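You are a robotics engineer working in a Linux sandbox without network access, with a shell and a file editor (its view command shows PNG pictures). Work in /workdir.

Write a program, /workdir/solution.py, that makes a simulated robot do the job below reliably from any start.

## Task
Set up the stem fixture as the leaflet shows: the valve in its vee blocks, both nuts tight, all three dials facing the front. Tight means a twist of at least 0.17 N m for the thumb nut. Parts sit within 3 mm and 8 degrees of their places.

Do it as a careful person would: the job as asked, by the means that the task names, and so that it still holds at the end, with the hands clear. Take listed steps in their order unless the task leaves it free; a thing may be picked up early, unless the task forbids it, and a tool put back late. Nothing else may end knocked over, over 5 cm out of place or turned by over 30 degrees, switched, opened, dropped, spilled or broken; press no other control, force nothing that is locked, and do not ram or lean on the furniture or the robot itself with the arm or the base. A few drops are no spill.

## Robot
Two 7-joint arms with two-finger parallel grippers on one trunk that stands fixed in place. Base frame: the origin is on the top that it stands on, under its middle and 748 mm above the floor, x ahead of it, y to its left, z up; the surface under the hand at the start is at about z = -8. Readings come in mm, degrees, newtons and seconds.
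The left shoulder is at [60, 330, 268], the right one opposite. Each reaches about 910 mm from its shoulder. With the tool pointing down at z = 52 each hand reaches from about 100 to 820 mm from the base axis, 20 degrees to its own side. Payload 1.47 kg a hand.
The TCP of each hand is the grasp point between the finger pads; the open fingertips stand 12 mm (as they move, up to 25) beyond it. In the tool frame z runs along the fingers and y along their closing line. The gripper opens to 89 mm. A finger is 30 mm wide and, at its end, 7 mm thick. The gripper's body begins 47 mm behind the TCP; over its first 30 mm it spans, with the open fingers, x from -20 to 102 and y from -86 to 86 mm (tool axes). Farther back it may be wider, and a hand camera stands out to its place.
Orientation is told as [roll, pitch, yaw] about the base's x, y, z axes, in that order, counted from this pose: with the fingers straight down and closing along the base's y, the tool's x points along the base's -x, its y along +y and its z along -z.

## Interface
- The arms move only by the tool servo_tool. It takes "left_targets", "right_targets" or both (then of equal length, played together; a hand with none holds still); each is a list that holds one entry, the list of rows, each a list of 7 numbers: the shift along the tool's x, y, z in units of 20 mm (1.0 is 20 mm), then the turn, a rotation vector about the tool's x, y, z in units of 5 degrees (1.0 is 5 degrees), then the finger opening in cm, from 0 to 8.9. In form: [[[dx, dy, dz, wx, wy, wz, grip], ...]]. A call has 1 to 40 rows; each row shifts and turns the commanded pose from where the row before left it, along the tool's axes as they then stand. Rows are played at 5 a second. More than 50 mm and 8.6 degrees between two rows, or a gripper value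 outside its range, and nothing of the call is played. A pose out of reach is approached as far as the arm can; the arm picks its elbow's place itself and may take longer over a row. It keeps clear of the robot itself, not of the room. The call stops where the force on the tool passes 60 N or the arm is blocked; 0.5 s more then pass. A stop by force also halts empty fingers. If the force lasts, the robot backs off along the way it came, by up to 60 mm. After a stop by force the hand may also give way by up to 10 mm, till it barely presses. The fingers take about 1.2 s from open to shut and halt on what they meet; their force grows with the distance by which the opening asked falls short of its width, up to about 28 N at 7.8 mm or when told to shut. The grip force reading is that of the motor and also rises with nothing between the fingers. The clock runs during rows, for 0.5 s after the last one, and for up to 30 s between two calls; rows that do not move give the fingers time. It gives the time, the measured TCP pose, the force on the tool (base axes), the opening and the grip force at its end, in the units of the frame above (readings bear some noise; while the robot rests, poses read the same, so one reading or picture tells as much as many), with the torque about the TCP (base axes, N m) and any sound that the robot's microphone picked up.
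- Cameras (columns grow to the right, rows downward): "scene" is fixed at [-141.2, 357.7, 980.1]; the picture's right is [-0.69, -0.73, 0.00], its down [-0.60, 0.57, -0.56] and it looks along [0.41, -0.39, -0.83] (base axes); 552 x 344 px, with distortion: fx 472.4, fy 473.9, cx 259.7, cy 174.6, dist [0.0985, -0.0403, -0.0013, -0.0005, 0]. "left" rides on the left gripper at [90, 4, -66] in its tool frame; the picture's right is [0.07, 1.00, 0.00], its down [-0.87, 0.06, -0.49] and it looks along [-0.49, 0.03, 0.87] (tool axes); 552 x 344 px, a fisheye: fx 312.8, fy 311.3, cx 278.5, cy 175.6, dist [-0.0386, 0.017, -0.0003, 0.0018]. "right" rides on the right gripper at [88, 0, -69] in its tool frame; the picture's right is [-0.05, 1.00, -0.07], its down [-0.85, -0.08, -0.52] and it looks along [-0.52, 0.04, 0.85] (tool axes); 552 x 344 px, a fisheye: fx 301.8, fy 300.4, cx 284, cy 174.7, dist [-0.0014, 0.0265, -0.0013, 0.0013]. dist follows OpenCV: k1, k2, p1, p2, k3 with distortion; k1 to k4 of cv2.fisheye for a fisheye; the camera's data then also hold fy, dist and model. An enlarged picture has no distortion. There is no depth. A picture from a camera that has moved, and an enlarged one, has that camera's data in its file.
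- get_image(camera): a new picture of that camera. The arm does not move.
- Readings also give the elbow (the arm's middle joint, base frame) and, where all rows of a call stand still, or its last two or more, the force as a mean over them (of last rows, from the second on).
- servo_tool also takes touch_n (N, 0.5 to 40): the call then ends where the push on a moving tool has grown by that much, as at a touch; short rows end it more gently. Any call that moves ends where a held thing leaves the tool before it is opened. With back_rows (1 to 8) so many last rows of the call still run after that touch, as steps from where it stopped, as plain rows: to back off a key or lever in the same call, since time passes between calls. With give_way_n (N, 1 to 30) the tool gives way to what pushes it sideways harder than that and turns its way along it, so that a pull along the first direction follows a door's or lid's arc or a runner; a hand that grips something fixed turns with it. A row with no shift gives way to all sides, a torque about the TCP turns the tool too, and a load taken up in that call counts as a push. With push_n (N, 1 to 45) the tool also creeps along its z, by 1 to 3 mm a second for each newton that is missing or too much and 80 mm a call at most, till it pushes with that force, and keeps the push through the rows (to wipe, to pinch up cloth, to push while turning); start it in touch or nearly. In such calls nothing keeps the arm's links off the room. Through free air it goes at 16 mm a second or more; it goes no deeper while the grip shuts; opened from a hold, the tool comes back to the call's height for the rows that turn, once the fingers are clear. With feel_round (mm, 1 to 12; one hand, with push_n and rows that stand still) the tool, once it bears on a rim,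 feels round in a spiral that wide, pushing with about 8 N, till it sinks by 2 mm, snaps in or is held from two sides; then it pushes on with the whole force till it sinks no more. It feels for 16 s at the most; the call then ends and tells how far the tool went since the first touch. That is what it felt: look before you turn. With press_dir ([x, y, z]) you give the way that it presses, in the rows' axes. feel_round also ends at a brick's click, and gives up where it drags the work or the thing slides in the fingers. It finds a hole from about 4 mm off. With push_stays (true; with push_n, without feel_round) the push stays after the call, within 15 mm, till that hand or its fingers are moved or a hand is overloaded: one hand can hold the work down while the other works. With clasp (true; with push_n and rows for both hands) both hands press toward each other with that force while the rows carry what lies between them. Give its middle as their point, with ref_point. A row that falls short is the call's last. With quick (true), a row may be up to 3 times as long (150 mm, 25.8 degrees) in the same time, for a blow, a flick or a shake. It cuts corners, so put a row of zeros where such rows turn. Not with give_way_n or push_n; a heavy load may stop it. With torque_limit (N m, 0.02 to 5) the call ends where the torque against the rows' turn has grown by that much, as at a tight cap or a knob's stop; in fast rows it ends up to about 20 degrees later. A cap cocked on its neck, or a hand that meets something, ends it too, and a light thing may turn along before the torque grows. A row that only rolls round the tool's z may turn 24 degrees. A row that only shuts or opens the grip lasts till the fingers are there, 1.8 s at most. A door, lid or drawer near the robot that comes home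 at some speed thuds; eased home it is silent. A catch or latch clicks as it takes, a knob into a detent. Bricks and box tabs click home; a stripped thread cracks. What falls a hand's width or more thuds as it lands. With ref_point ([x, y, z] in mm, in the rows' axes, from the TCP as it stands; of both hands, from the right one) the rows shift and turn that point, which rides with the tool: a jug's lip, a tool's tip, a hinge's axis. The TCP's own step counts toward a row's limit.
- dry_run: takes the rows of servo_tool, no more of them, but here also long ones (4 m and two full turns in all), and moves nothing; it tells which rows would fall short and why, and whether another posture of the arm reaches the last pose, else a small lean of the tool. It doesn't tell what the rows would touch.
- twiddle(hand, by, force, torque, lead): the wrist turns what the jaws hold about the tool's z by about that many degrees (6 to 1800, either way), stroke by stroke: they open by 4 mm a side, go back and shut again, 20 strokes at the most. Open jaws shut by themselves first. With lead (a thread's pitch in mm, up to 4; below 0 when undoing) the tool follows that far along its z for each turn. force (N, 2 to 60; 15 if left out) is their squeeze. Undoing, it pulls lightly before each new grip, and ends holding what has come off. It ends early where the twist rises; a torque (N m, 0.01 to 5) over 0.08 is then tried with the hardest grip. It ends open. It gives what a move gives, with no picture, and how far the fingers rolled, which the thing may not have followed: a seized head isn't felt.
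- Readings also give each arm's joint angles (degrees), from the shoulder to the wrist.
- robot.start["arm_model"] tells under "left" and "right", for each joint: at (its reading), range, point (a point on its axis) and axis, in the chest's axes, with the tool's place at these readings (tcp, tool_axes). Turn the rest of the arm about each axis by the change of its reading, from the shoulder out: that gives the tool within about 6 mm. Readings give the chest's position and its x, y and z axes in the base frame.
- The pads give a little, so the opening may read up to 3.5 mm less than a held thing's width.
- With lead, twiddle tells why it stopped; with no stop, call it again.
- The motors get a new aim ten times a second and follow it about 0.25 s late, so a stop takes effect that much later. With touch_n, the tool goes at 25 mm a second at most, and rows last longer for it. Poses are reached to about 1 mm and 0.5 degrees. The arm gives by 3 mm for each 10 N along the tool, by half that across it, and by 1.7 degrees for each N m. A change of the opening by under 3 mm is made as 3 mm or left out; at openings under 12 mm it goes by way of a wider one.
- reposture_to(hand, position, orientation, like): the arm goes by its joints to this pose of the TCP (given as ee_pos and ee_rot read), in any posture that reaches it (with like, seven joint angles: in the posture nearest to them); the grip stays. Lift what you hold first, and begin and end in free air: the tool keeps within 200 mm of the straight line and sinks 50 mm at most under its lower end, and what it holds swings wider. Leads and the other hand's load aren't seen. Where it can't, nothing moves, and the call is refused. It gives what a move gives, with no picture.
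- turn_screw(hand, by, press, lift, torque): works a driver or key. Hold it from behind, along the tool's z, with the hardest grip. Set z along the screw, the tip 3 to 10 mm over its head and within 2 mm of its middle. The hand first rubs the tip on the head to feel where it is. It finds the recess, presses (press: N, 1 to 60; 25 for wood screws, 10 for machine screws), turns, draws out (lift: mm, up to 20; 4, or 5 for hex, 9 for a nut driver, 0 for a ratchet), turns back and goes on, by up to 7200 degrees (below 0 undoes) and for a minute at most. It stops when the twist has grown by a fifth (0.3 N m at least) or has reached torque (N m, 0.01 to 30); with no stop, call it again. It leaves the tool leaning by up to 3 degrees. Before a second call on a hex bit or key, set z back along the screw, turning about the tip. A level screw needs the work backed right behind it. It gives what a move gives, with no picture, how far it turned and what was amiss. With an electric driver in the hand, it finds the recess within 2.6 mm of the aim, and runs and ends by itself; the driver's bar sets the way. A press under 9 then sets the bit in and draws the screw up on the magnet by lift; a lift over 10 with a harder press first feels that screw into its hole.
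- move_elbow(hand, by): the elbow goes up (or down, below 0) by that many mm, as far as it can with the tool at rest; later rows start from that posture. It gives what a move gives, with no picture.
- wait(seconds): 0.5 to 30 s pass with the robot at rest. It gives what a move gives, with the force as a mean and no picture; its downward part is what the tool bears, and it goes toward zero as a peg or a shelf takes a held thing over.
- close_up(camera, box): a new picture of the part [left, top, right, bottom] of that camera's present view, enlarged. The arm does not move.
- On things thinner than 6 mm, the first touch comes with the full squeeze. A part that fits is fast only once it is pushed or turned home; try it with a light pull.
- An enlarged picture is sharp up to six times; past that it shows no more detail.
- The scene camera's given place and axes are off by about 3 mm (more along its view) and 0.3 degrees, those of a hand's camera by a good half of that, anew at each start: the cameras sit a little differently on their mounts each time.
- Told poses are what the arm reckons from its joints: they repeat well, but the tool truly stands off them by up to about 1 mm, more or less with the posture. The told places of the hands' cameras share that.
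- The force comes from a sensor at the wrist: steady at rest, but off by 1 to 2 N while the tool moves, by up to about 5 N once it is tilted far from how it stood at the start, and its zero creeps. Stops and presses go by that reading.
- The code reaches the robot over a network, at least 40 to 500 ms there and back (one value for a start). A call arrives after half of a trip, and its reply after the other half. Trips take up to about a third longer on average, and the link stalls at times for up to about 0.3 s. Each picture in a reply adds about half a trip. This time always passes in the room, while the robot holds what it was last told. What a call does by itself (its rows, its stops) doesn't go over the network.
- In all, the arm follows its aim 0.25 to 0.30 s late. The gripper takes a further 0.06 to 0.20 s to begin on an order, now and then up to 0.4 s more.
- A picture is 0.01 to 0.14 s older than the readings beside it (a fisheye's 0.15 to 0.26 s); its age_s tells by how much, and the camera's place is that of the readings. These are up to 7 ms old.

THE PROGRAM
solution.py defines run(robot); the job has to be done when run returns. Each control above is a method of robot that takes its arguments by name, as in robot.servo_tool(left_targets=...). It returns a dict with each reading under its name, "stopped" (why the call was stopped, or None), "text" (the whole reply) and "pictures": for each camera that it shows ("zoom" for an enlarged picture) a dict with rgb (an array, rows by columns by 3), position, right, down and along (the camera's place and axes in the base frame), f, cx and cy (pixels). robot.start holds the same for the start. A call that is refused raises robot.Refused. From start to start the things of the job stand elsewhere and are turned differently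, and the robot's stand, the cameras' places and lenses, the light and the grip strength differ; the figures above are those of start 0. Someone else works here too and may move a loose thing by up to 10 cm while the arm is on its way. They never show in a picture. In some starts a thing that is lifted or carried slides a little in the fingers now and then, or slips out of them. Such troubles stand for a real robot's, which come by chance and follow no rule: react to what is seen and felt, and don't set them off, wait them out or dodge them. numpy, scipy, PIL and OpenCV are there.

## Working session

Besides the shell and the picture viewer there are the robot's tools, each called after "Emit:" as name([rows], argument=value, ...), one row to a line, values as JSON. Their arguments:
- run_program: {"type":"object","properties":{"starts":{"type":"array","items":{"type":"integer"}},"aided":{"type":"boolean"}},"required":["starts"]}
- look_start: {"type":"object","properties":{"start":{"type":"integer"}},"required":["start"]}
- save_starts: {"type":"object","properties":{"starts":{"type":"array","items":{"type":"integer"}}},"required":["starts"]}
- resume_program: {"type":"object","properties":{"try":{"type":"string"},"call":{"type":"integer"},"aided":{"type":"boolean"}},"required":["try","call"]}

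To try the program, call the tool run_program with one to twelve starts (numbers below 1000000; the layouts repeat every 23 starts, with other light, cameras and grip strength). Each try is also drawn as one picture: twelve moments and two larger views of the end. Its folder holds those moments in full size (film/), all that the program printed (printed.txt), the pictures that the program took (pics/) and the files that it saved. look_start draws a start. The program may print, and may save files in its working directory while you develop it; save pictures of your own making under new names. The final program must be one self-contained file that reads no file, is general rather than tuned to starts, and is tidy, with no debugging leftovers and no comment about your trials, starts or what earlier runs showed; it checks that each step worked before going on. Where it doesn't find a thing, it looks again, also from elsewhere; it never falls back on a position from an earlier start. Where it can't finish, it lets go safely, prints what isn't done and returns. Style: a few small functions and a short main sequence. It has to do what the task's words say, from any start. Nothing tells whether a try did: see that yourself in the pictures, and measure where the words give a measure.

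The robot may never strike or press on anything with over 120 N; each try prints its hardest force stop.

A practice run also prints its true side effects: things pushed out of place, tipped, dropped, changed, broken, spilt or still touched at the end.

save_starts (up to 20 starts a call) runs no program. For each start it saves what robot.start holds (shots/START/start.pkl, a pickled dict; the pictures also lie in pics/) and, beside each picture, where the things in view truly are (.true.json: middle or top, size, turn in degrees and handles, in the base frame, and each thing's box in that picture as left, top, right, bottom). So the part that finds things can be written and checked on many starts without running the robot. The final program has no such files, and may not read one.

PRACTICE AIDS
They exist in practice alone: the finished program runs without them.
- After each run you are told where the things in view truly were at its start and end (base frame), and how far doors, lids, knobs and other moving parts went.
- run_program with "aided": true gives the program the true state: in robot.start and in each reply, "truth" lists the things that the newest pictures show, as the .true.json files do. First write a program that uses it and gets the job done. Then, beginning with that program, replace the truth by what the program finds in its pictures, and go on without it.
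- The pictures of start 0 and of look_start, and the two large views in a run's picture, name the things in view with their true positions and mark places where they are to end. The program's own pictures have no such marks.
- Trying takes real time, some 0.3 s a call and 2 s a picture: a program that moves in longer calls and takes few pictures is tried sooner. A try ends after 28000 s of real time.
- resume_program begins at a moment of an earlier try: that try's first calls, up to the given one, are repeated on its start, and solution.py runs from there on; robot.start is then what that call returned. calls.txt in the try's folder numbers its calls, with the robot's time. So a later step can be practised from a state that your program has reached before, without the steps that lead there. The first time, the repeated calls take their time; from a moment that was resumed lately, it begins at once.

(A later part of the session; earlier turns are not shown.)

```bash
cd /workdir && cat src/e_arm.py src/f_bench.py
```

```text
# ---------------------------------------------------------------- obstacles

class Relief:
    """The height of the highest thing over each spot, also with everything widened by each of the MARGINS."""
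    CELL, CORNER, SIZE, MARGINS = 1.5, np.array([-300, -1000]), np.array([960, 1340]), (1, 3, 8)

    def __init__(self, things, floor):
        self.floor, heights = floor, np.full(self.SIZE, floor, np.float32)
        for thing in things:
            for corners, planes in zip(thing.shape.solids, thing.shape.planes):
                self.raise_to(heights, apply(thing.pose, corners), planes @ inv(thing.pose))
        self.maps = [cv2.dilate(heights, cv2.getStructuringElement(cv2.MORPH_ELLIPSE, (2 * m + 1,) * 2))
                     for m in self.MARGINS]

    def raise_to(self, heights, corners, planes):
        cells = np.round((corners[:, :2] - self.CORNER) / self.CELL).astype(np.int32)
        low, high = np.clip([cells.min(0), cells.max(0)], 0, self.SIZE - 1)
        shadow = np.zeros(high - low + 1, np.uint8)
        cv2.fillConvexPoly(shadow, cv2.convexHull(np.int32(cells - low)[:, ::-1].copy()), 1)
        cells, roof = np.argwhere(shadow) + low, planes[planes[:, 2] > .05]
        top = (-((cells * self.CELL + self.CORNER) @ roof[:, :2].T + roof[:, 3]) / roof[:, 2]).min(1)
        heights[tuple(cells.T)] = np.maximum(heights[tuple(cells.T)], top)

    def headroom(self, poses, points):
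        """For each margin and pose: how far the points, carried by that pose, stay above everything."""
        room, points = np.zeros((3, len(poses))), np.float32(np.c_[points, np.ones(len(points))].T)
        for first in range(0, len(poses), 100):
            placed = np.float32(poses[first:first + 100, :3]) @ points
            i, j = (np.int32(placed[:, k] / self.CELL + float(.5 - self.CORNER[k] / self.CELL)).clip(0, self.SIZE[k] - 1)
                    for k in (0, 1))
            cells = i * self.SIZE[1] + j
            room[:, first:first + 100] = [(placed[:, 2] - heights.take(cells)).min(1) for heights in self.maps]
        return room

    def lifted_over(self, poses, points):
        """A row of poses, raised in one hump so that the points pass well over everything."""
        tight, _, wide = self.headroom(poses, points)
        over_floor = (poses[:, 2, :3] @ points.T).min(1) + poses[:, 2, 3] - self.floor
        needed = poses[:, 2, 3] + np.maximum(22 - np.maximum(wide, tight - 90), 68 - over_floor).clip(0)
        needed = sliding_window_view(np.pad(needed, 3, 'edge'), 7).max(1)
        poses[:, 2, 3] = np.minimum(np.maximum.accumulate(needed), np.maximum.accumulate(needed[::-1])[::-1])
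        return poses

    def crowding(self, poses, points):
        """A cost for each pose that grows as the points come near things, and is infinite if they touch."""
        tight, near, wide = self.headroom(poses, points)
        return np.where(tight < 1.2, np.inf, 1.5 * (near < 1.2) + .3 * (wide < 1.2) + .6 * ramp(near, 4, 1.2))


def robot_body(shoulders):
    """The columns of the arms and the mast between them."""
    solids = [lathe([(56, -10), (50, 60)]), box([-90, 80], [-28, 28], [60, 102]),
              np.vstack([ring(20, 100), ring(20, 700, shift(-220, 0, 0))])]
    for x, y, _ in shoulders:
        solids += [lathe([(67, 0), (66, 14)], shift(x, y, 0)), lathe([(50, 0), (52, 330)], shift(x, y, 0))]
    return Thing('robot', Shape([('dark', solid) for solid in solids]), SAME, True)


# ---------------------------------------------------------------- the hands

DOWN, WIDE_OPEN = UPSIDE_DOWN, 88.
UPPER_ARM, FOREARM, WRIST_OFFSET, WRIST = 298., 351., 76., -247 * Z
TUCK = 25  # how far, at least, the elbow of an outstretched arm leans away from a wall
NEAR_TABLE = box(range(100, 400, 6), range(-380, 381, 6), [0])


class Mishap(Exception):
    """A step did not go as planned."""


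def fingertip(opening):
    """How far the fingertips stand beyond the TCP."""
    return np.sqrt(55 ** 2 - (opening / 2 - 9) ** 2) - 30


@lru_cache(64)
def fingers(narrow, wide):
    """The room that the fingers take up between two openings."""
    inner, outer, tip = narrow / 2, wide / 2, max(fingertip(narrow), fingertip(wide))
    knuckle = (inner + 3, tip - 42), (outer + 18, tip - 41), (min(outer + 62, 86), tip - 68), (86, -77), (12, -77)
    solids = [box([-15.5, 15.5], [inner, outer + 7], [tip - 44, tip]),
              box([-8, 8], [inner + 7, outer + 13], [tip - 44, tip - 8]),
              np.array([(x, y, z) for x in (-15, 15) for y, z in knuckle])]
    return Shape([('dark', solid * [1, side, 1]) for solid in solids for side in (-1, 1)])


def between(a, b, step, degrees=7.8):
    """Poses on the straight way from a to b, without a."""
    rotation = rotation_vector(inv(a) @ b)
    count = int(max(distance(a, b) / step, norm(rotation) / degrees)) + 1
    return [moved_to(a @ turn(rotation * t), a[:3, 3] * (1 - t) + b[:3, 3] * t) for t in np.arange(1, count + 1) / count]


class Hand:
    def __init__(self, robot, side):
        self.robot, self.side, self.outward = robot, side, 1 if side == 'left' else -1
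        self.read(robot.start)
        self.opening, self.lens = self.width, robot.start['pictures'][side]
        self.mount = inv(self.pose) @ camera_pose(self.lens)
        self.mount_error, self.table_colour, self.snags, self.obstacles = SAME, None, [], []
        self.berth, self.cramped = self.pose, True
        self.shoulder = np.add(robot.start['chest position'], robot.start['arm_model'][side]['point'][0])
        camera = box([-18, 22], [-22, 22], [-36, 17]) + self.mount[:3, 3]
        self.body = Shape([('dark', np.vstack([box([-22, 22], [-60, 60], [-47]), box([-40, 40], [-62, 62], [-95, -150])])),
                           ('dark', camera), ('dark', np.vstack([camera[::2], box([35], [-12, 12], [-110, -150])])),
                           ('dark', lathe([(48, -150), (52, -290)], sides=12))])

    @property
    def parked(self):
        return distance(self.pose, self.berth) < 10

    def read(self, reply, aim=None):
        """Takes in a reply's readings; aim is the pose that the arm was told to end in, if that is known."""
        self.reply, self.width, self.still = reply, reply[f'{self.side}_grip_width'], False
        tilt = Rotation.from_euler('xyz', reply[f'{self.side}_ee_rot'], degrees=True).as_rotvec(degrees=True)
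        self.aim = self.pose = shift(*reply[f'{self.side}_ee_pos']) @ turn(tilt) @ DOWN
        self.joints = np.array(reply[f'{self.side}_joint angles'])
        self.roll = self.joints[6] * self.outward
        if aim is not None and not reply['stopped'] and distance(aim, self.pose) < 2:
            error = inv(aim) @ self.pose
            self.aim = aim @ nudge(.3 * np.r_[error[:3, 3], rotation_vector(error)])

    def rows(self, poses):
        steps = inv([self.aim, *poses[:-1]]) @ poses
        return np.c_[steps[:, :3, 3] / 20, rotation_vector(steps) / 5, np.full(len(steps), self.opening / 10)].tolist()

    def play(self, poses, **options):
        """Moves through the poses; tells whether it got through."""
        for stage in np.array_split(poses, (len(poses) + 39) // 40):
            self.read(self.robot.servo_tool(**{f'{self.side}_targets': [self.rows(stage)]}, **options), stage[-1])
            if self.reply['stopped'] or ('out of reach' in self.reply['text'] and distance(self.pose, stage[-1]) > 6):
                return False
        return True

    def move(self, pose, step=40., **options):
        return self.play(between(self.aim, pose, step), **options)

    def rise(self, height, step=25., **options):
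        return self.move(shift(0, 0, height) @ self.aim, step, **options)

    def settle(self):
        if not self.still:
            self.read(self.robot.wait(seconds=.5), self.aim)
            self.still = True

    def grip(self, opening):
        self.opening = opening
        self.play([self.aim])

    def reposture(self, like):
        """Takes the posture nearest to these joint angles, with the tool back where it is."""
        place, tilt = self.reply[f'{self.side}_ee_pos'], self.reply[f'{self.side}_ee_rot']
        with suppress(self.robot.Refused):
            self.read(self.robot.reposture_to(hand=self.side, position=place, orientation=tilt, like=list(map(float, like))))

    def mind_elbow(self):
        """Brings the elbow back up if it has sagged; beside a wall, tucks that of an outstretched arm inward."""
        reach = apply(self.pose, WRIST) - self.shoulder
        normal = np.cross(reach, self.reply[f'{self.side}_elbow'] - self.shoulder)
        if self.cramped and self.joints[1] > 35:
            if self.joints[2] > -TUCK:
                self.reposture(self.joints + np.array([.4, 0, -1, 0, 1, 0, 0]) * (self.joints[2] + TUCK + 15))
        elif angle(normal, np.cross(reach, Z)) > (5 if self.cramped and normal[2] * self.outward > 0 else 32):
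            with suppress(self.robot.Refused):
                self.read(self.robot.move_elbow(hand=self.side, by=300), self.aim)

    def reaches(self, poses):
        """Asks the robot whether the arm can follow these poses from where it is."""
        chosen = np.unique(np.linspace(0, len(poses) - 1, 40).round().astype(int))
        try:
            reply = self.robot.dry_run(**{f'{self.side}_targets': [self.rows(np.array(poses)[chosen])]})
        except self.robot.Refused:
            return False
        return 'every row is in reach' in reply['text']

    def skin(self, narrow, wide):
        return np.vstack([fingers(round(narrow), round(wide)).skin, self.body.skin])

    def posture(self, poses):
        """Bearing from the shoulder, lean from straight down and wrist roll (0: camera outward) of tool poses."""
        heading = bearing(poses[:, :3, 3] - 200 * poses[:, :3, 2] - self.shoulder)
        local = Rotation.from_euler('z', -heading, degrees=True).as_matrix() @ poses[:, :3, :3]
        lean = unit(np.cross(-Z, local[:, :, 2])) * angle(-Z, local[:, :, 2])[:, None]
        return heading, lean, bearing(Rotation.from_rotvec(-lean, degrees=True).apply(local[:, :, 0].copy()))

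    def elbow_room(self, poses):
        """For tool poses: how far the arm is stretched, and how far its bowed forearm stays from the obstacles."""
        wrist, ahead = apply_each(poses, WRIST) - self.shoulder, poses[:, :3, 2]
        reach = wrist + WRIST_OFFSET * unit(np.cross(np.cross(wrist, ahead), ahead))
        length, aside = norm(reach, axis=1, keepdims=True), unit(np.cross(Z, wrist))
        along = np.clip((length ** 2 + UPPER_ARM ** 2 - FOREARM ** 2) / (2 * length), -UPPER_ARM, UPPER_ARM)
        up, out = np.cross(unit(reach), aside), self.outward * aside
        tuck = np.radians(TUCK) * self.cramped * ramp(length, 520, 580)
        elbow = unit(reach) * along + unit(up - tuck * out) * np.sqrt(UPPER_ARM ** 2 - along ** 2)
        forearm = [wrist, reach] + [elbow + t * (reach - elbow) + 65 * unit(out + tuck * up) for t in (0, .3, .6)]
        gaps = [thing.shape.outside(apply(inv(thing.pose), self.shoulder + points))
                for thing in self.obstacles for points in forearm]
        return length[:, 0], np.min([np.full(len(poses), 500.), *gaps], 0)

    def strain(self, poses):
        """A cost for each tool pose that grows toward the arm's limits and near poses that gave trouble."""
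        _, lean, roll = self.posture(poses)
        wrist, (stretch, room) = apply_each(poses, WRIST), self.elbow_room(poses)
        tilt, out = norm(lean, axis=1), norm((wrist - self.shoulder)[:, :2], axis=1)
        to_other = norm(([wrist, poses[:, :3, 3]] - self.shoulder * [1, -1, 1])[..., :2], axis=2).min(0)
        cost = (stretch / 1350 + 3 * ramp(stretch, 570, 650) + 3 * ramp(out, 260, 130) + 3 * ramp(to_other, 280, 170)
                + (tilt / 50) ** 2 + .3 * (tilt > 3) + (roll / 200) ** 2 + 2 * ramp(abs(roll) + abs(lean[:, 0]), 140, 200)
                + 3 * ramp(room, 90, 50))
        for snag in self.snags:
            cost += (2 * np.exp(-(((poses - snag) / [.7, .7, .35, 70]) ** 2).sum((1, 2)))
                     + .8 * np.exp(-(norm(wrist - apply(snag, WRIST), axis=1) / 60) ** 2))
        return np.where((stretch > 650) | (stretch < 112) | (out < 120) | (tilt > 68) | (room < 50), np.inf, cost)

    def arc(self, start, roll, goal, bulge):
        """Closely spaced poses that swing round the shoulder from start to goal, farther out by bulge midway."""
        ends = np.array([start, goal])
        headings, leans, rolls = self.posture(ends)
        rolls[0] += 360 * round((roll - rolls[0]) / 360)
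        offsets = ends[:, :3, 3] - self.shoulder
        ends = np.c_[headings, leans, rolls, bearing(offsets), norm(offsets[:, :2], axis=1), offsets[:, 2], [0, np.pi]]
        count = int(max(distance(start, goal) / 30, norm(np.diff(leans, axis=0)) / 5, np.ptp(headings + rolls) / 6.5)) + 1
        return np.array([shift(*self.shoulder + apply(turn(v[5] * Z), [v[6] + bulge * np.sin(v[8]), 0, v[7]]))
                         @ turn(v[0] * Z) @ turn(v[1:4]) @ turn((v[4] + 180) * Z) @ DOWN
                         for v in np.linspace(*ends, 3 * count + 1)])

    def route(self, start, roll, goal, relief, skin):
        """Poses that lead from above start to above goal over everything, with room for the elbow, or None."""
        found = []
        for bulge in (0, 50, 100, 150) if self.cramped else (0,):
            poses = relief.lifted_over(self.arc(start, roll, goal, bulge), skin)[::3]
            if poses[:, 2, 3].max() < max(560, start[2, 3], goal[2, 3]) + 1:
                stretch, room = self.elbow_room(poses)
                overstretched = stretch.max() > max(570, stretch[0], stretch[-1]) + 10
                found.append((min(room.min(), 90) - bulge * (.05 + overstretched), list(poses)))
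        return best_of(found)[1]

    def follow(self, poses):
        """Moves along the poses, and backs off if the arm runs into something."""
        steps = [self.aim] + [pose for a, b in zip([self.aim] + poses, poses) for pose in between(a, b, 46)]
        if not self.play(steps[1:]):
            trouble = self.reply['stopped'] or 'the arm fell short'
            if 'blocked' in trouble:
                self.snags.append(self.pose)
                self.move(steps[max(0, np.argmin([distance(step, self.pose) for step in steps]) - 2)])
            raise Mishap(trouble)

    def picture(self, point, radius):
        """An enlarged picture of the ball about a point, in multiples of the table's colour, without the fingers."""
        local = apply(inv(self.pose @ self.mount), point)
        middle = [self.lens['cx'], self.lens['cy']] + unit(local[:2]) * np.radians(angle(local, Z)) * self.lens['f']
        half, size = max(22, self.lens['f'] * np.arctan(radius / norm(local))), np.array(self.lens['rgb'].shape[1::-1])
        window = np.r_[np.clip(middle - half, 0, size - 40), np.clip(middle + half, 40, size)]
        shot = self.robot.close_up(camera=self.side, box=window.astype(int).tolist())['pictures']['zoom']
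        view = View(None, camera_pose(shot) @ self.mount_error, shot['f'], (shot['cx'], shot['cy']), side=self.side)
        tool = camera_pose(shot) @ inv(self.mount)
        apart = round(self.width) + 9 * (self.opening == 0)
        own = fingers(apart, apart).solids + self.body.solids[:1]
        free = covered(view, [apply(tool, solid) for solid in own], shot['rgb'].shape[:2], 3) == 0
        if self.table_colour is None:
            self.table_colour = commonest_colour(sample(shot['rgb'], view.project(NEAR_TABLE)))
        view.image = np.dstack([shot['rgb'] / self.table_colour, free]).astype(np.float32)
        return view


def camera_pose(shot):
    axes = Rotation.from_matrix(np.c_[shot['right'], shot['down'], shot['along']])
    return shift(*shot['position']) @ turn(axes.as_rotvec(degrees=True))


def commonest_colour(colours):
    logs = np.log(colours[colours.min(1) > 30] + 1.)
    hues = logs[:, [0, 2]] - logs[:, [1]]
    alike = norm(hues - hues[::60, None], axis=2) < .06
    return np.exp(np.median(logs[alike[alike.sum(1).argmax()]], 0))


# ---------------------------------------------------------------- the bench: what is known of it, and getting about

SIGHT_LINES = np.array([Z] + [apply(spin @ turn(lean * Y), Z) for lean in (16, 32, 48) for spin in spins(10)])
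BERTHS = [(swung, 290, 60) for swung in (70, 55)] + [(swung, 230, 340) for swung in (40, 20, 0, -15, -30)]


class Bench:
    def __init__(self, robot):
        self.hands = [Hand(robot, side) for side in ('left', 'right')]
        self.things = [robot_body([hand.shoulder for hand in self.hands])]
        self.things += [Thing('foot', shape_of('foot', 1.), shift(*hand.shoulder[:2], 0), True) for hand in self.hands]
        self.floor, self.scale, self.lost, self.false_finds = -8., 1., [], []
        self.random = np.random.default_rng(0)

    def named(self, *names):
        return [thing for thing in self.things if thing.name in names]

    def loose(self, *names):
        return [thing for thing in self.named(*names or COUNTS) if not thing.fixed]

    def lacks(self, name):
        return len(self.named(name)) < COUNTS[name]

    @property
    def plate(self):
        return self.named('plate')[0]

    def forget(self, part):
        self.things.remove(part)
        self.lost.append(part)

    def doubt(self, name, pose):
        """How much speaks against a find: all such parts are known, or a like find there has proved false."""
        return .15 * (not self.lacks(name)) + .08 * sum(old.name == name and distance(old.pose, pose) < 15
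                                                        for old in self.false_finds)

    def relief(self, *without):
        return Relief([thing for thing in self.things if thing not in without], self.floor)

    def limber(self, hand):
        """Sees to a free arm's posture; a wound-up shoulder is turned back where the upper arm is near upright."""
        if abs(hand.joints[2]) > 100:
            upright = shift(*hand.shoulder) @ turn(-35 * hand.outward * Z) @ shift(440, 0, 63) @ turn(180 * Z) @ DOWN
            if way := hand.route(hand.pose, hand.roll, upright, self.relief(), hand.skin(0, WIDE_OPEN)):
                hand.follow(way + [upright])
                hand.reposture([35, 0, 0, 100, 0, 80, 0])
        hand.mind_elbow()

    def travel(self, hand, goal, relief, load=()):
        """Takes a hand over everything to a pose; tells whether the arm could."""
        if not load:
            self.limber(hand)
        hand.opening = 0 if load else WIDE_OPEN
        skin = np.vstack([hand.skin(hand.width, max(hand.width, hand.opening)), *load])
        way = hand.route(hand.pose, hand.roll, goal, relief, skin)
        if not way or not hand.reaches(way + [goal]):
            hand.snags.append(goal)
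            return False
        while hand.cramped and len(way) > 5:
            hand.follow(way[:5])
            hand.mind_elbow()
            del way[:5]
        hand.follow(way + [goal])
        hand.mind_elbow()
        return True

    def share_room(self):
        """Gives each arm a berth to wait in, out at its side or else high up, and the things to keep its links off."""
        wall = self.named('wall')[0]
        for hand, other in zip(self.hands, self.hands[::-1]):
            berths = np.array([shift(*hand.shoulder) @ turn(swung * hand.outward * Z) @ shift(out, 0, up)
                               @ turn(100 * hand.outward * Z) @ DOWN for swung, out, up in BERTHS])
            clear = self.relief().headroom(berths, lathe([(100, -30), (170, 0)]))[0] > 0
            hand.berth = berths[clear.argmax() if clear.any() else -1]
            hand.cramped = wall.shape.outside(apply(inv(wall.pose), [hand.shoulder]))[0] < 400
            other.obstacles = self.named('wall', 'leaflet') + [Thing('hand', shape_of('hand', 1.), hand.berth),
                                                               Thing('work', shape_of('work', 1.), self.plate.pose)]

    def park(self, hand):
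        if not hand.parked and not self.travel(hand, hand.berth, self.relief()):
            raise Mishap(f'the {hand.side} arm cannot get out of the way')

    def make_room(self, hand):
        self.park(self.hands[hand is self.hands[0]])

    def screened(self, point, eyes):
        """For each eye: whether the robot or the leaflet hides a point from it."""
        return np.any([hidden(thing, eyes, point) for thing in self.named('robot', 'leaflet')], 0)

    def picture(self, hand, point, radius):
        hand.settle()
        view = hand.picture(point, radius)
        view.screens = self.named('robot', 'leaflet')
        return view

    def aim(self, point, away, direction=Z, hands=None):
        """Brings a camera to look at a point from about that direction; gives the hand that carries it."""
        lines = apply(swing(Z, direction), SIGHT_LINES)
        lines = list(lines[~self.screened(point, point + away * lines)])
        relief, options = self.relief(), {}
        for hand in hands or self.hands:
            held = spins(18) @ DOWN @ turn(20 * Y) @ shift(*-hand.mount[:3, 3])
            poses = np.vstack([shift(*point + away * line) @ swing(Z, line) @ held for line in lines or [Z]])
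            costs = ((angle(apply_each(poses, hand.mount[:3, 3]) - point, direction) / 28) ** 2 + .5 * hand.parked
                     + abs(hand.posture(poses)[2] - hand.roll) / 300)
            clear = relief.headroom(poses, 1.25 * hand.skin(88, 88)[::3])[2] > 25
            options[hand] = poses, np.where(clear, costs, np.inf)
        for _ in range(8):
            totals = {hand: costs + hand.strain(poses) for hand, (poses, costs) in options.items()}
            hand = min(totals, key=lambda h: totals[h].min())
            if np.isfinite(totals[hand].min()):
                self.make_room(hand)
                if self.travel(hand, options[hand][0][totals[hand].argmin()], relief):
                    return hand
        raise Mishap('no camera can be brought to look there')

    def look(self, point, radius, away, direction=Z, hands=None):
        return self.picture(self.aim(point, away, direction, hands), point, radius)
```

```bash
cd /workdir && cat src/g_survey.py src/h_plan.py
```

```text
# ---------------------------------------------------------------- getting to know the bench

SURE, GOOD, LIKELY, DOUBTFUL = .62, .5, .42, .3


def find_plate(bench):
    """Looks down with both hands, from farther forward if need be; gives the pictures that show the plate."""
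    shape, relief = shape_of('plate', 1.02), Relief(bench.things, 200)
    for ahead, lean in ((380, 16), (480, 24), (320, 5)):
        views = []
        for hand in sorted(bench.hands, key=lambda h: h.outward * h.pose[1, 3]):
            lookout = shift(ahead, 210 * hand.outward, 420) @ turn(90 * hand.outward * Z) @ DOWN @ turn(lean * Y)
            with suppress(Mishap):
                bench.travel(hand, lookout, relief)
        for hand in bench.hands:
            views.append(bench.picture(hand, apply(hand.pose, [-60, 0, 400]), 400))
        score, pose = find_large(shape, [p for view in views for p in tone_spots(shape, view, bench.floor)], views)
        if score > .3:
            bench.things.append(Thing('plate', shape, pose, True))
            return views
    raise Mishap('the plate is not to be seen')


def find_leaflet(bench, views):
    """Notes the leaflet beside the plate, and the wall behind it, as things to keep clear of."""
    frames = np.vstack([bench.plate.pose @ side @ turn(-24 * Z) @ spins(65, 48.75) for side in spins(2)])
    _, length, pose = paper_edge(frames, views)
    if length < 120:
        raise Mishap('the leaflet is not to be seen')
    leaflet = Thing('large leaflet', shape_of('leaflet', max(1.3, 2.4 - length / 400)), pose, True)
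    bench.things += [leaflet, Thing('wall', shape_of('wall', 1.), pose, True)]
    bench.share_room()
    for x in (-200, 200):
        with suppress(Mishap):
            views = views + [bench.look(apply(pose, [x, 0, 0]), 240, 480, unit(Z - .4 * pose[:3, 1]))]
    _, length, leaflet.pose = paper_edge(frames, views)
    leaflet.name, leaflet.shape = 'leaflet', shape_of('leaflet', max(length, 800 - length) / 400)
    bench.named('wall')[0].pose = leaflet.pose
    bench.share_room()


def pictures_round_plate(bench, hand):
    """Pictures from low over the plate, with the hand turned another way for each."""
    relief, views = bench.relief(), []
    for x, roll in ((-80, 90), (80, 90), (0, 0), (0, -90)):
        spot = apply(bench.plate.pose, [x, 0, PLATE_TOP])
        heading = bearing(spot - hand.shoulder) - roll * hand.outward + 180
        with suppress(Mishap):
            bench.make_room(hand)
            if bench.travel(hand, shift(*spot + 115 * Z) @ turn(heading * Z) @ DOWN, relief):
                views.append(bench.picture(hand, spot + 25 * hand.pose[:3, 0], 115))
    return views


def fit_plate(pose, scale, views, hands, reaches):
    """Fits the plate's pose and size and each camera's error together; gives (match, pose, scale, errors)."""
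    shape, sides = shape_of('plate', scale), [hand.side for hand in hands]

    def pose_in(x, view):
        error, offset = np.split(x[5:].reshape(2, 9)[sides.index(view.side)], [6])
        placed = shift(*offset) @ pose @ nudge([*x[:3], 0, 0, x[3]]) @ grown(x[4])
        return view.pose @ inv(nudge(error)) @ inv(view.pose) @ placed

    x = adjust(shape, pose_in, [6, 6, 6, 2, .03] + 2 * [1.5, 1.5, 2, .15, .15, .15, .7, .7, .01], views, reaches)
    score = np.mean([match(shape, pose_in(x, view), [view]) for view in views])
    return score, pose @ nudge([*x[:3], 0, 0, x[3]]), round(scale * (1 + x[4]), 3), x[5:].reshape(2, 9)


def measure_plate(bench):
    """Settles which side is the plate's front, the size of the kit, the table's height and the cameras' errors."""
    views = [view for hand in bench.hands for view in pictures_round_plate(bench, hand)]
    if not views:
        raise Mishap('the plate is out of reach')
    coarse = [view.halved() for view in views]
    _, pose, scale, _ = best_of(fit_plate(bench.plate.pose, scale, coarse, bench.hands, (8, 6, 4, 3, 2, 2))
                                for scale in (.98, 1.02, 1.06))
    _, pose, bench.scale, errors = best_of(fit_plate(pose @ spin, scale, views, bench.hands, (8, 6, 4, 3, 2, 2))
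                                           for spin in spins(2))
    bench.plate.pose, bench.plate.shape, bench.floor = pose, shape_of('plate', bench.scale), pose[2, 3]
    for hand, error in zip(bench.hands, errors):
        hand.mount_error = nudge(error)


def touch_plate(bench, hand):
    """How much higher than thought a hand feels the plate, or None."""
    spots = bench.plate.pose @ np.array([shift(x, y, PLATE_TOP * bench.scale) for x, y, _ in
                                         box([0, -20, 20, -60, 60, -90, 90], [0, -32, 32], [0])])
    poses = np.vstack([spot @ spins(4) @ DOWN @ shift(0, 0, -fingertip(0)) for spot in spots])
    relief, gap = bench.relief(), None
    pose = poses[(relief.crowding(shift(0, 0, 5) @ poses, hand.skin(0, 0)) + hand.strain(poses)).argmin()]
    bench.make_room(hand)
    if bench.travel(hand, shift(0, 0, 100) @ pose, relief):
        hand.grip(0)
        if hand.move(shift(0, 0, 7) @ pose, touch_n=6) and not hand.rise(-14, 1, touch_n=3):
            hand.settle()
            gap = hand.pose[2, 3] - pose[2, 3]
        hand.rise(100)
    return gap


def settle_heights(bench):
    """Shifts the cameras' places and all known things to agree with the height at which the plate is felt."""
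    gaps = []
    for hand in sorted(bench.hands, key=lambda h: h.parked):
        with suppress(Mishap):
            if (gap := touch_plate(bench, hand)) is not None:
                gaps.append(gap)
                hand.mount_error = inv(hand.mount) @ shift(0, 0, -gap) @ hand.mount @ hand.mount_error
    lift = np.mean(gaps or [0])
    bench.floor += lift
    for thing in bench.named(*SUPPORTS, *COUNTS):
        thing.pose = shift(0, 0, lift) @ thing.pose


def level_at(bench, point):
    """The spot on the table, tray or plate that lies under a point."""
    tops = [apply(thing.pose, thing.shape.solids[0])[:, 2].max() for thing in bench.named(*SUPPORTS)
            if (abs(apply(inv(thing.pose), point)[:2]) < thing.shape.solids[0].max(0)[:2]).all()]
    return np.r_[point[:2], max(tops, default=bench.floor)]


def find_tray(bench, views):
    shape = shape_of('tray', bench.scale)
    points = [point for view in views for point in tone_spots(shape, view, bench.floor)]
    for point in points + list(apply(bench.plate.pose, box([320, -320], [20], [0]))):
        with suppress(Mishap):
            view = bench.look(point, 240, 450)
            score, pose = find_large(shape, tone_spots(shape, view, bench.floor), [view], spreads=ON_LEVEL)
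            if score > .35:
                bench.things.append(Thing('tray', shape, pose, True))
                return


def note_long(bench, hand, view):
    """Adds the bridge and the valve to the known things, if they are new and the view shows them."""
    for name, turns, slack in (('bridge', spins(45, 180), 105), ('valve', spins(60) @ ON_SIDE, 20)):
        shape = shape_of(name, bench.scale)
        for point in tone_spots(shape, view, bench.floor):
            if bench.lacks(name) and in_open(view, [point])[0] and view.shows(np.array([point]))[0]:
                score, pose = find_large(shape, [level_at(bench, point)], [view], turns, slack, freedom(name, turns[0]))
                if score > .25:
                    close = bench.picture(hand, pose[:3, 3], shape.radius + 30)
                    score, pose = best_of(track(shape, start, [close], freedom(name, pose), 25)
                                          for start in look_alikes(name, pose))
                if score > LIKELY and score - bench.doubt(name, pose) > LIKELY - .08:
                    bench.things.append(Thing(name, shape, pose))


def note_small(bench, view, point, least):
    """Adds the small part that a view shows at a point, if it matches well enough; gives the match.

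    A dial's many edges are seldom matched by chance. Among like matches, a usual way to lie is preferred.
    """
    found, view = [(0, 0, None, None)], view.without(bench.things, 1)
    for handy, name in product((True, False), SMALL):
        if best_of(found)[0] < SURE or (handy and name != 'dial'):
            score, pose = find_small(name, shape_of(name, bench.scale), level_at(bench, point), view, handy)
            if score:
                score = score * (1.25 if name == 'dial' else 1) - bench.doubt(name, pose)
                found.append((score - .07 * (not handy), score, pose, name))
    _, score, pose, name = best_of(found)
    if score > least:
        shape, sight = shape_of(name, bench.scale), pose[:3, 3] - view.eye
        gap = apply(pose, shape.corners)[:, 2].min() - level_at(bench, pose[:3, 3])[2]
        bench.things.append(Thing(name, shape, shift(*-gap * sight / sight[2]) @ pose))
    return score


def inspect(bench, point, tried):
    """Looks at the bench about a point, enlarges all that is not known, and goes up to what stays doubtful."""
    hand = bench.aim(point, 430)
    view, doubtful = bench.picture(hand, point, 240), []
    note_long(bench, hand, view)
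    for _ in range(16):
        spots = [spot for spot in busy_spots(view.without(bench.things, 3), bench.floor)
                 if in_work_area(bench, spot, 100) and all(norm(spot - old) > 14 for old in tried)]
        if not spots:
            break
        tried.append(spots[0])
        if DOUBTFUL < note_small(bench, bench.picture(hand, spots[0], 72), spots[0], GOOD) <= GOOD:
            doubtful.append(spots[0])
    for spot in doubtful:
        with suppress(Mishap):
            note_small(bench, bench.look(spot, 72, 250), spot, LIKELY)
    return view


def in_work_area(bench, points, margin):
    return (abs(apply(inv(bench.plate.pose), points)[..., :2]) < [520 + margin, 260 + margin]).all(-1) & (points[..., 0] > 0)


def search(bench, names, near):
    """Looks over the bench, beginning near a point, till all things of these names are known."""
    for margin in (0, 100):
        spots = box(range(20, 1000, 40), range(-900, 901, 40), [bench.floor])
        spots = spots[in_work_area(bench, spots, margin)]
        for thing in bench.named('robot', 'leaflet', 'wall'):
            spots = spots[thing.shape.outside(apply(inv(thing.pose), spots + 20 * Z)) > 0]
        point, tried = near, []
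        while len(spots) and any(map(bench.lacks, names)):
            with suppress(Mishap):
                view = inspect(bench, point, tried)
                spots = spots[~(view.shows(spots) & in_open(view, spots))]
            spots = spots[norm(spots - point, axis=1) > 70]
            if len(spots):
                worth = (norm(spots - spots[:, None], axis=2) < 190) @ np.exp(-norm(spots - point, axis=1) / 500)
                point = spots[worth.argmax()]


def find_again(bench, name):
    """Looks for what has just been lost, and from new places for a part of that name if none is at hand."""
    while bench.lost:
        part = bench.lost.pop()
        search(bench, [part.name], level_at(bench, part.middle))
    if not bench.loose(name):
        search(bench, [name], level_at(bench, bench.plate.middle + bench.random.uniform(-120, 120, 3)))


# ---------------------------------------------------------------- choosing a hand and a grip

PLAY = 9.  # how much wider than a part the fingers open


@dataclass
class Plan:
    """A hand takes a part of that width at the tool pose pick and lets it go at place."""
    cost: float = np.inf
    part: Thing = None
    hand: Hand = None
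    width: float = 0.
    pick: np.ndarray = None
    place: np.ndarray = None

    @property
    def goal(self):
        return self.place @ inv(self.pick) @ self.part.pose


@lru_cache
def grips(name, scale):
    """For each way to grip a part: its width, tool poses in the part's frame and their costs."""
    ways, corners = [], shape_of(name, scale).corners
    options = box(np.arange(0, 360, 7.5), [-10, -5, 0, 5, 10], [-7, -3, 0, 2.5, 5, 8, 12])
    for frame, width, across, along, cost in GRIPS[name]:
        frame, tip = moved_to(frame, frame[:3, 3] * scale), fingertip(width * scale)
        tools = np.array([frame @ turn(pitch * Y) @ DOWN @ shift(off, 0, depth - tip) for pitch, off, depth in options])
        patch = apply(frame, box(np.linspace(-across, across, 7), [0], np.linspace(-along, along, 7)) * scale)
        inside = np.array([apply_each(inv(tools), point) for point in patch])
        held = ramp(np.minimum(15.5 - abs(inside[..., 0]), tip - inside[..., 2]), 0, 4).mean(0)
        proud = corners[abs(apply(inv(frame), corners)[:, 1]) > width * scale / 2 + .5][::4]
        for corner in proud:
            spot = apply_each(inv(tools), corner)
            held[(abs(spot[:, 0]) < 17) & (spot[:, 2] < tip + 1.5)] = 0
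        costs = cost + 2.5 * ramp(held, .7, .1) ** 2 + (options[:, 1] / 18) ** 2 + options[:, 2] / 200
        ways.append((width * scale, tools[held > .17], costs[held > .17]))
    return ways


def plan_move(bench, part, goals, goal_costs):
    """The cheapest way to take a part to one of the goals in one go."""
    relief, best = bench.relief(part), Plan()
    starts = part.pose @ symmetries(part.name)
    for lean, (width, tools, costs) in product((5, 68), grips(part.name, bench.scale)):
        picks, places = starts[:, None] @ tools, goals[:, None] @ tools
        steep = [poses[..., 2, 2] < -np.cos(np.radians(lean)) for poses in (picks, places)]
        usable = steep[0].any(0) & steep[1].any(0) & (costs + .5 + (lean > 5) < best.cost)
        if not usable.any():
            continue
        pick_costs, place_costs = (handling_costs(bench, relief, poses, chosen & usable, width)
                                   for poses, chosen in zip((picks, places), steep))
        place_costs += np.reshape(goal_costs, (-1, 1))
        for hand, own in zip(bench.hands, pick_costs):
            eyes = apply_each(picks[np.isfinite(own)], hand.mount[:3, 3]) + 70 * Z
            own[np.isfinite(own)] += 3 * bench.screened(part.middle, eyes)
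        totals = costs + pick_costs.min(1) + place_costs.min(1) + [[.15 * hand.parked] for hand in bench.hands]
        h, k = np.unravel_index(totals.argmin(), totals.shape)
        if totals[h, k] < best.cost:
            best = Plan(totals[h, k], part, bench.hands[h], width,
                        picks[pick_costs[h, :, k].argmin(), k], places[place_costs[h, :, k].argmin(), k])
    return best


def handling_costs(bench, relief, poses, chosen, width):
    """For each hand and each of the chosen tool poses: the cost of opening or shutting the fingers there."""
    costs = np.full((2, *chosen.shape), np.inf)
    costs[:, chosen] = [hand.strain(poses[chosen]) for hand in bench.hands]
    chosen = np.isfinite(costs).any(0)
    jaws = fingers(round(width), round(width + PLAY)).skin
    costs[:, chosen] += relief.crowding(poses[chosen], jaws)
    for hand, own in zip(bench.hands, costs):
        chosen = np.isfinite(own)
        own[chosen] += np.where(relief.headroom(poses[chosen], hand.body.skin[::3])[2] > 4, 0, np.inf)
    return costs


def free_spot(bench, part):
    """A clear spot of the table that both hands reach well, away from where a part lies."""
    spots = box(range(160, 620, 20), range(-500, 501, 20), [bench.floor])
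    spots = spots[in_work_area(bench, spots, -50)]
    relief, poses = bench.relief(part), np.array([shift(*spot) for spot in spots])
    costs = sum(ramp(abs(norm((spots - hand.shoulder)[:, :2], axis=1) - 430), 50, 500) for hand in bench.hands)
    for radius, weight in ((10, 9), (30, 9), (50, 3), (70, .6), (100, .2)):
        costs += weight * (relief.headroom(poses, ring(radius, 1))[2] < 0)
    costs += 2 * ramp(bench.plate.shape.outside(apply(inv(bench.plate.pose), spots)), 110, 50)
    return spots[(costs + (norm(spots - part.middle, axis=1) < 60)).argmin()]


def plan_aside(bench, part):
    """The cheapest way to lay a part on a clear spot, if possible in a handier way."""
    spot, rolls = free_spot(bench, part), spins(2) if part.name in ROUND else symmetries(part.name)
    gaps = (0, 4, 14) if part.name in ('nut', 'bush') else (0,)
    choices = list(product(enumerate(RESTS[part.name]), spins(12), rolls, gaps))
    goals = [laid(part.shape, spin @ rest @ roll, spot + gap * Z) for (_, rest), spin, roll, gap in choices]
    costs = [20 * rank * (part.name not in ('dial', 'valve')) + gap / 2 for (rank, _), _, _, gap in choices]
    return plan_move(bench, part, np.array(goals), costs)


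def plan_shove(bench, part):
    """The cheapest way to get a part toward a clear spot with shut fingers.

    They drag it by its top, or push it or just its lower end after a run-up.
    """
    reliefs, plans = [bench.relief()] + 4 * [bench.relief(part)], [Plan()]
    wanted = unit((free_spot(bench, part) - part.middle) * [1, 1, 0])
    tips = np.vstack([shift(0, 0, 3 + lean / 4) @ spins(24) @ turn(lean * Y) @ DOWN @ shift(0, 0, -fingertip(0))
                      for lean in (0, 20, 30, 40, 50)])
    ends = [level_at(bench, apply(part.pose, share * part.shape.corners[:, 2].min() * Z)) for share in (0, .7)]
    touches = [(end, run_up, 1 + 3 * k) for k, end in enumerate(ends) for run_up in (25, 35, 50, 90)]
    if part.name not in ROUND:
        touches.append((np.r_[ends[0][:2], apply(part.pose, part.shape.corners)[:, 2].max() - 6], 0, 0))
    for hand, veer, (spot, run_up, cost) in product(bench.hands, range(-105, 106, 15), touches):
        way = apply(turn(veer * Z), wanted)
        path = [shift(*spot + gone * way) @ tips for gone in np.linspace(-run_up, max(30, 60 - run_up), 4)]
        blocked = reliefs[1].headroom(np.array([shift(*40 * way + 3 * Z) @ part.pose]), part.shape.skin)[0] < 0
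        costs = cost + hand.strain(path[0]) + hand.strain(path[-1]) + abs(veer) / 60 + 6 * blocked
        for relief, poses in zip(reliefs[run_up == 0:], path):
            costs[costs < np.inf] += relief.crowding(poses[costs < np.inf], hand.skin(0, 0))
        plans.append(Plan(costs.min(), part, hand, 0, path[0][costs.argmin()], path[-1][costs.argmin()]))
    return min(plans, key=lambda plan: plan.cost)


def plan_turn(bench, part, degrees):
    """The cheapest way to turn a part at its place about its own axis."""
    height, width = np.multiply(TURNING_GRIPS[part.name], bench.scale)
    picks = part.pose @ shift(0, 0, height + fingertip(width)) @ spins(24 if part.name in ROUND else 2) @ DOWN
    places, plans = picks @ turn(-degrees * Z), [Plan()]
    for hand in bench.hands:
        costs = hand.strain(picks) + hand.strain(places) + .15 * hand.parked
        plans.append(Plan(costs.min(), part, hand, width, picks[costs.argmin()], places[costs.argmin()]))
    return min(plans, key=lambda plan: plan.cost)


def rehearsed(bench, planner, *arguments):
    """The planner's cheapest plan that the robot says the arm can follow."""
    for _ in range(12):
        plan = planner(bench, *arguments)
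        if not plan.hand:
            break
        bench.make_room(plan.hand)
        bench.limber(plan.hand)
        hand, relief, way = plan.hand, bench.relief(plan.part), [plan.hand.aim]
        load = apply(inv(plan.pick) @ plan.part.pose, plan.part.shape.corners)
        for goal, roll in ((plan.pick, hand.roll), (plan.place, 0)):
            leg = hand.route(way[-1], roll, goal, relief, load) or []
            way += leg[::len(leg) // 16 + 1] + leg[-1:] + [goal]
            if not leg or not hand.reaches(way):
                hand.snags.append(goal)
                break
        else:
            return plan
    return Plan()
```

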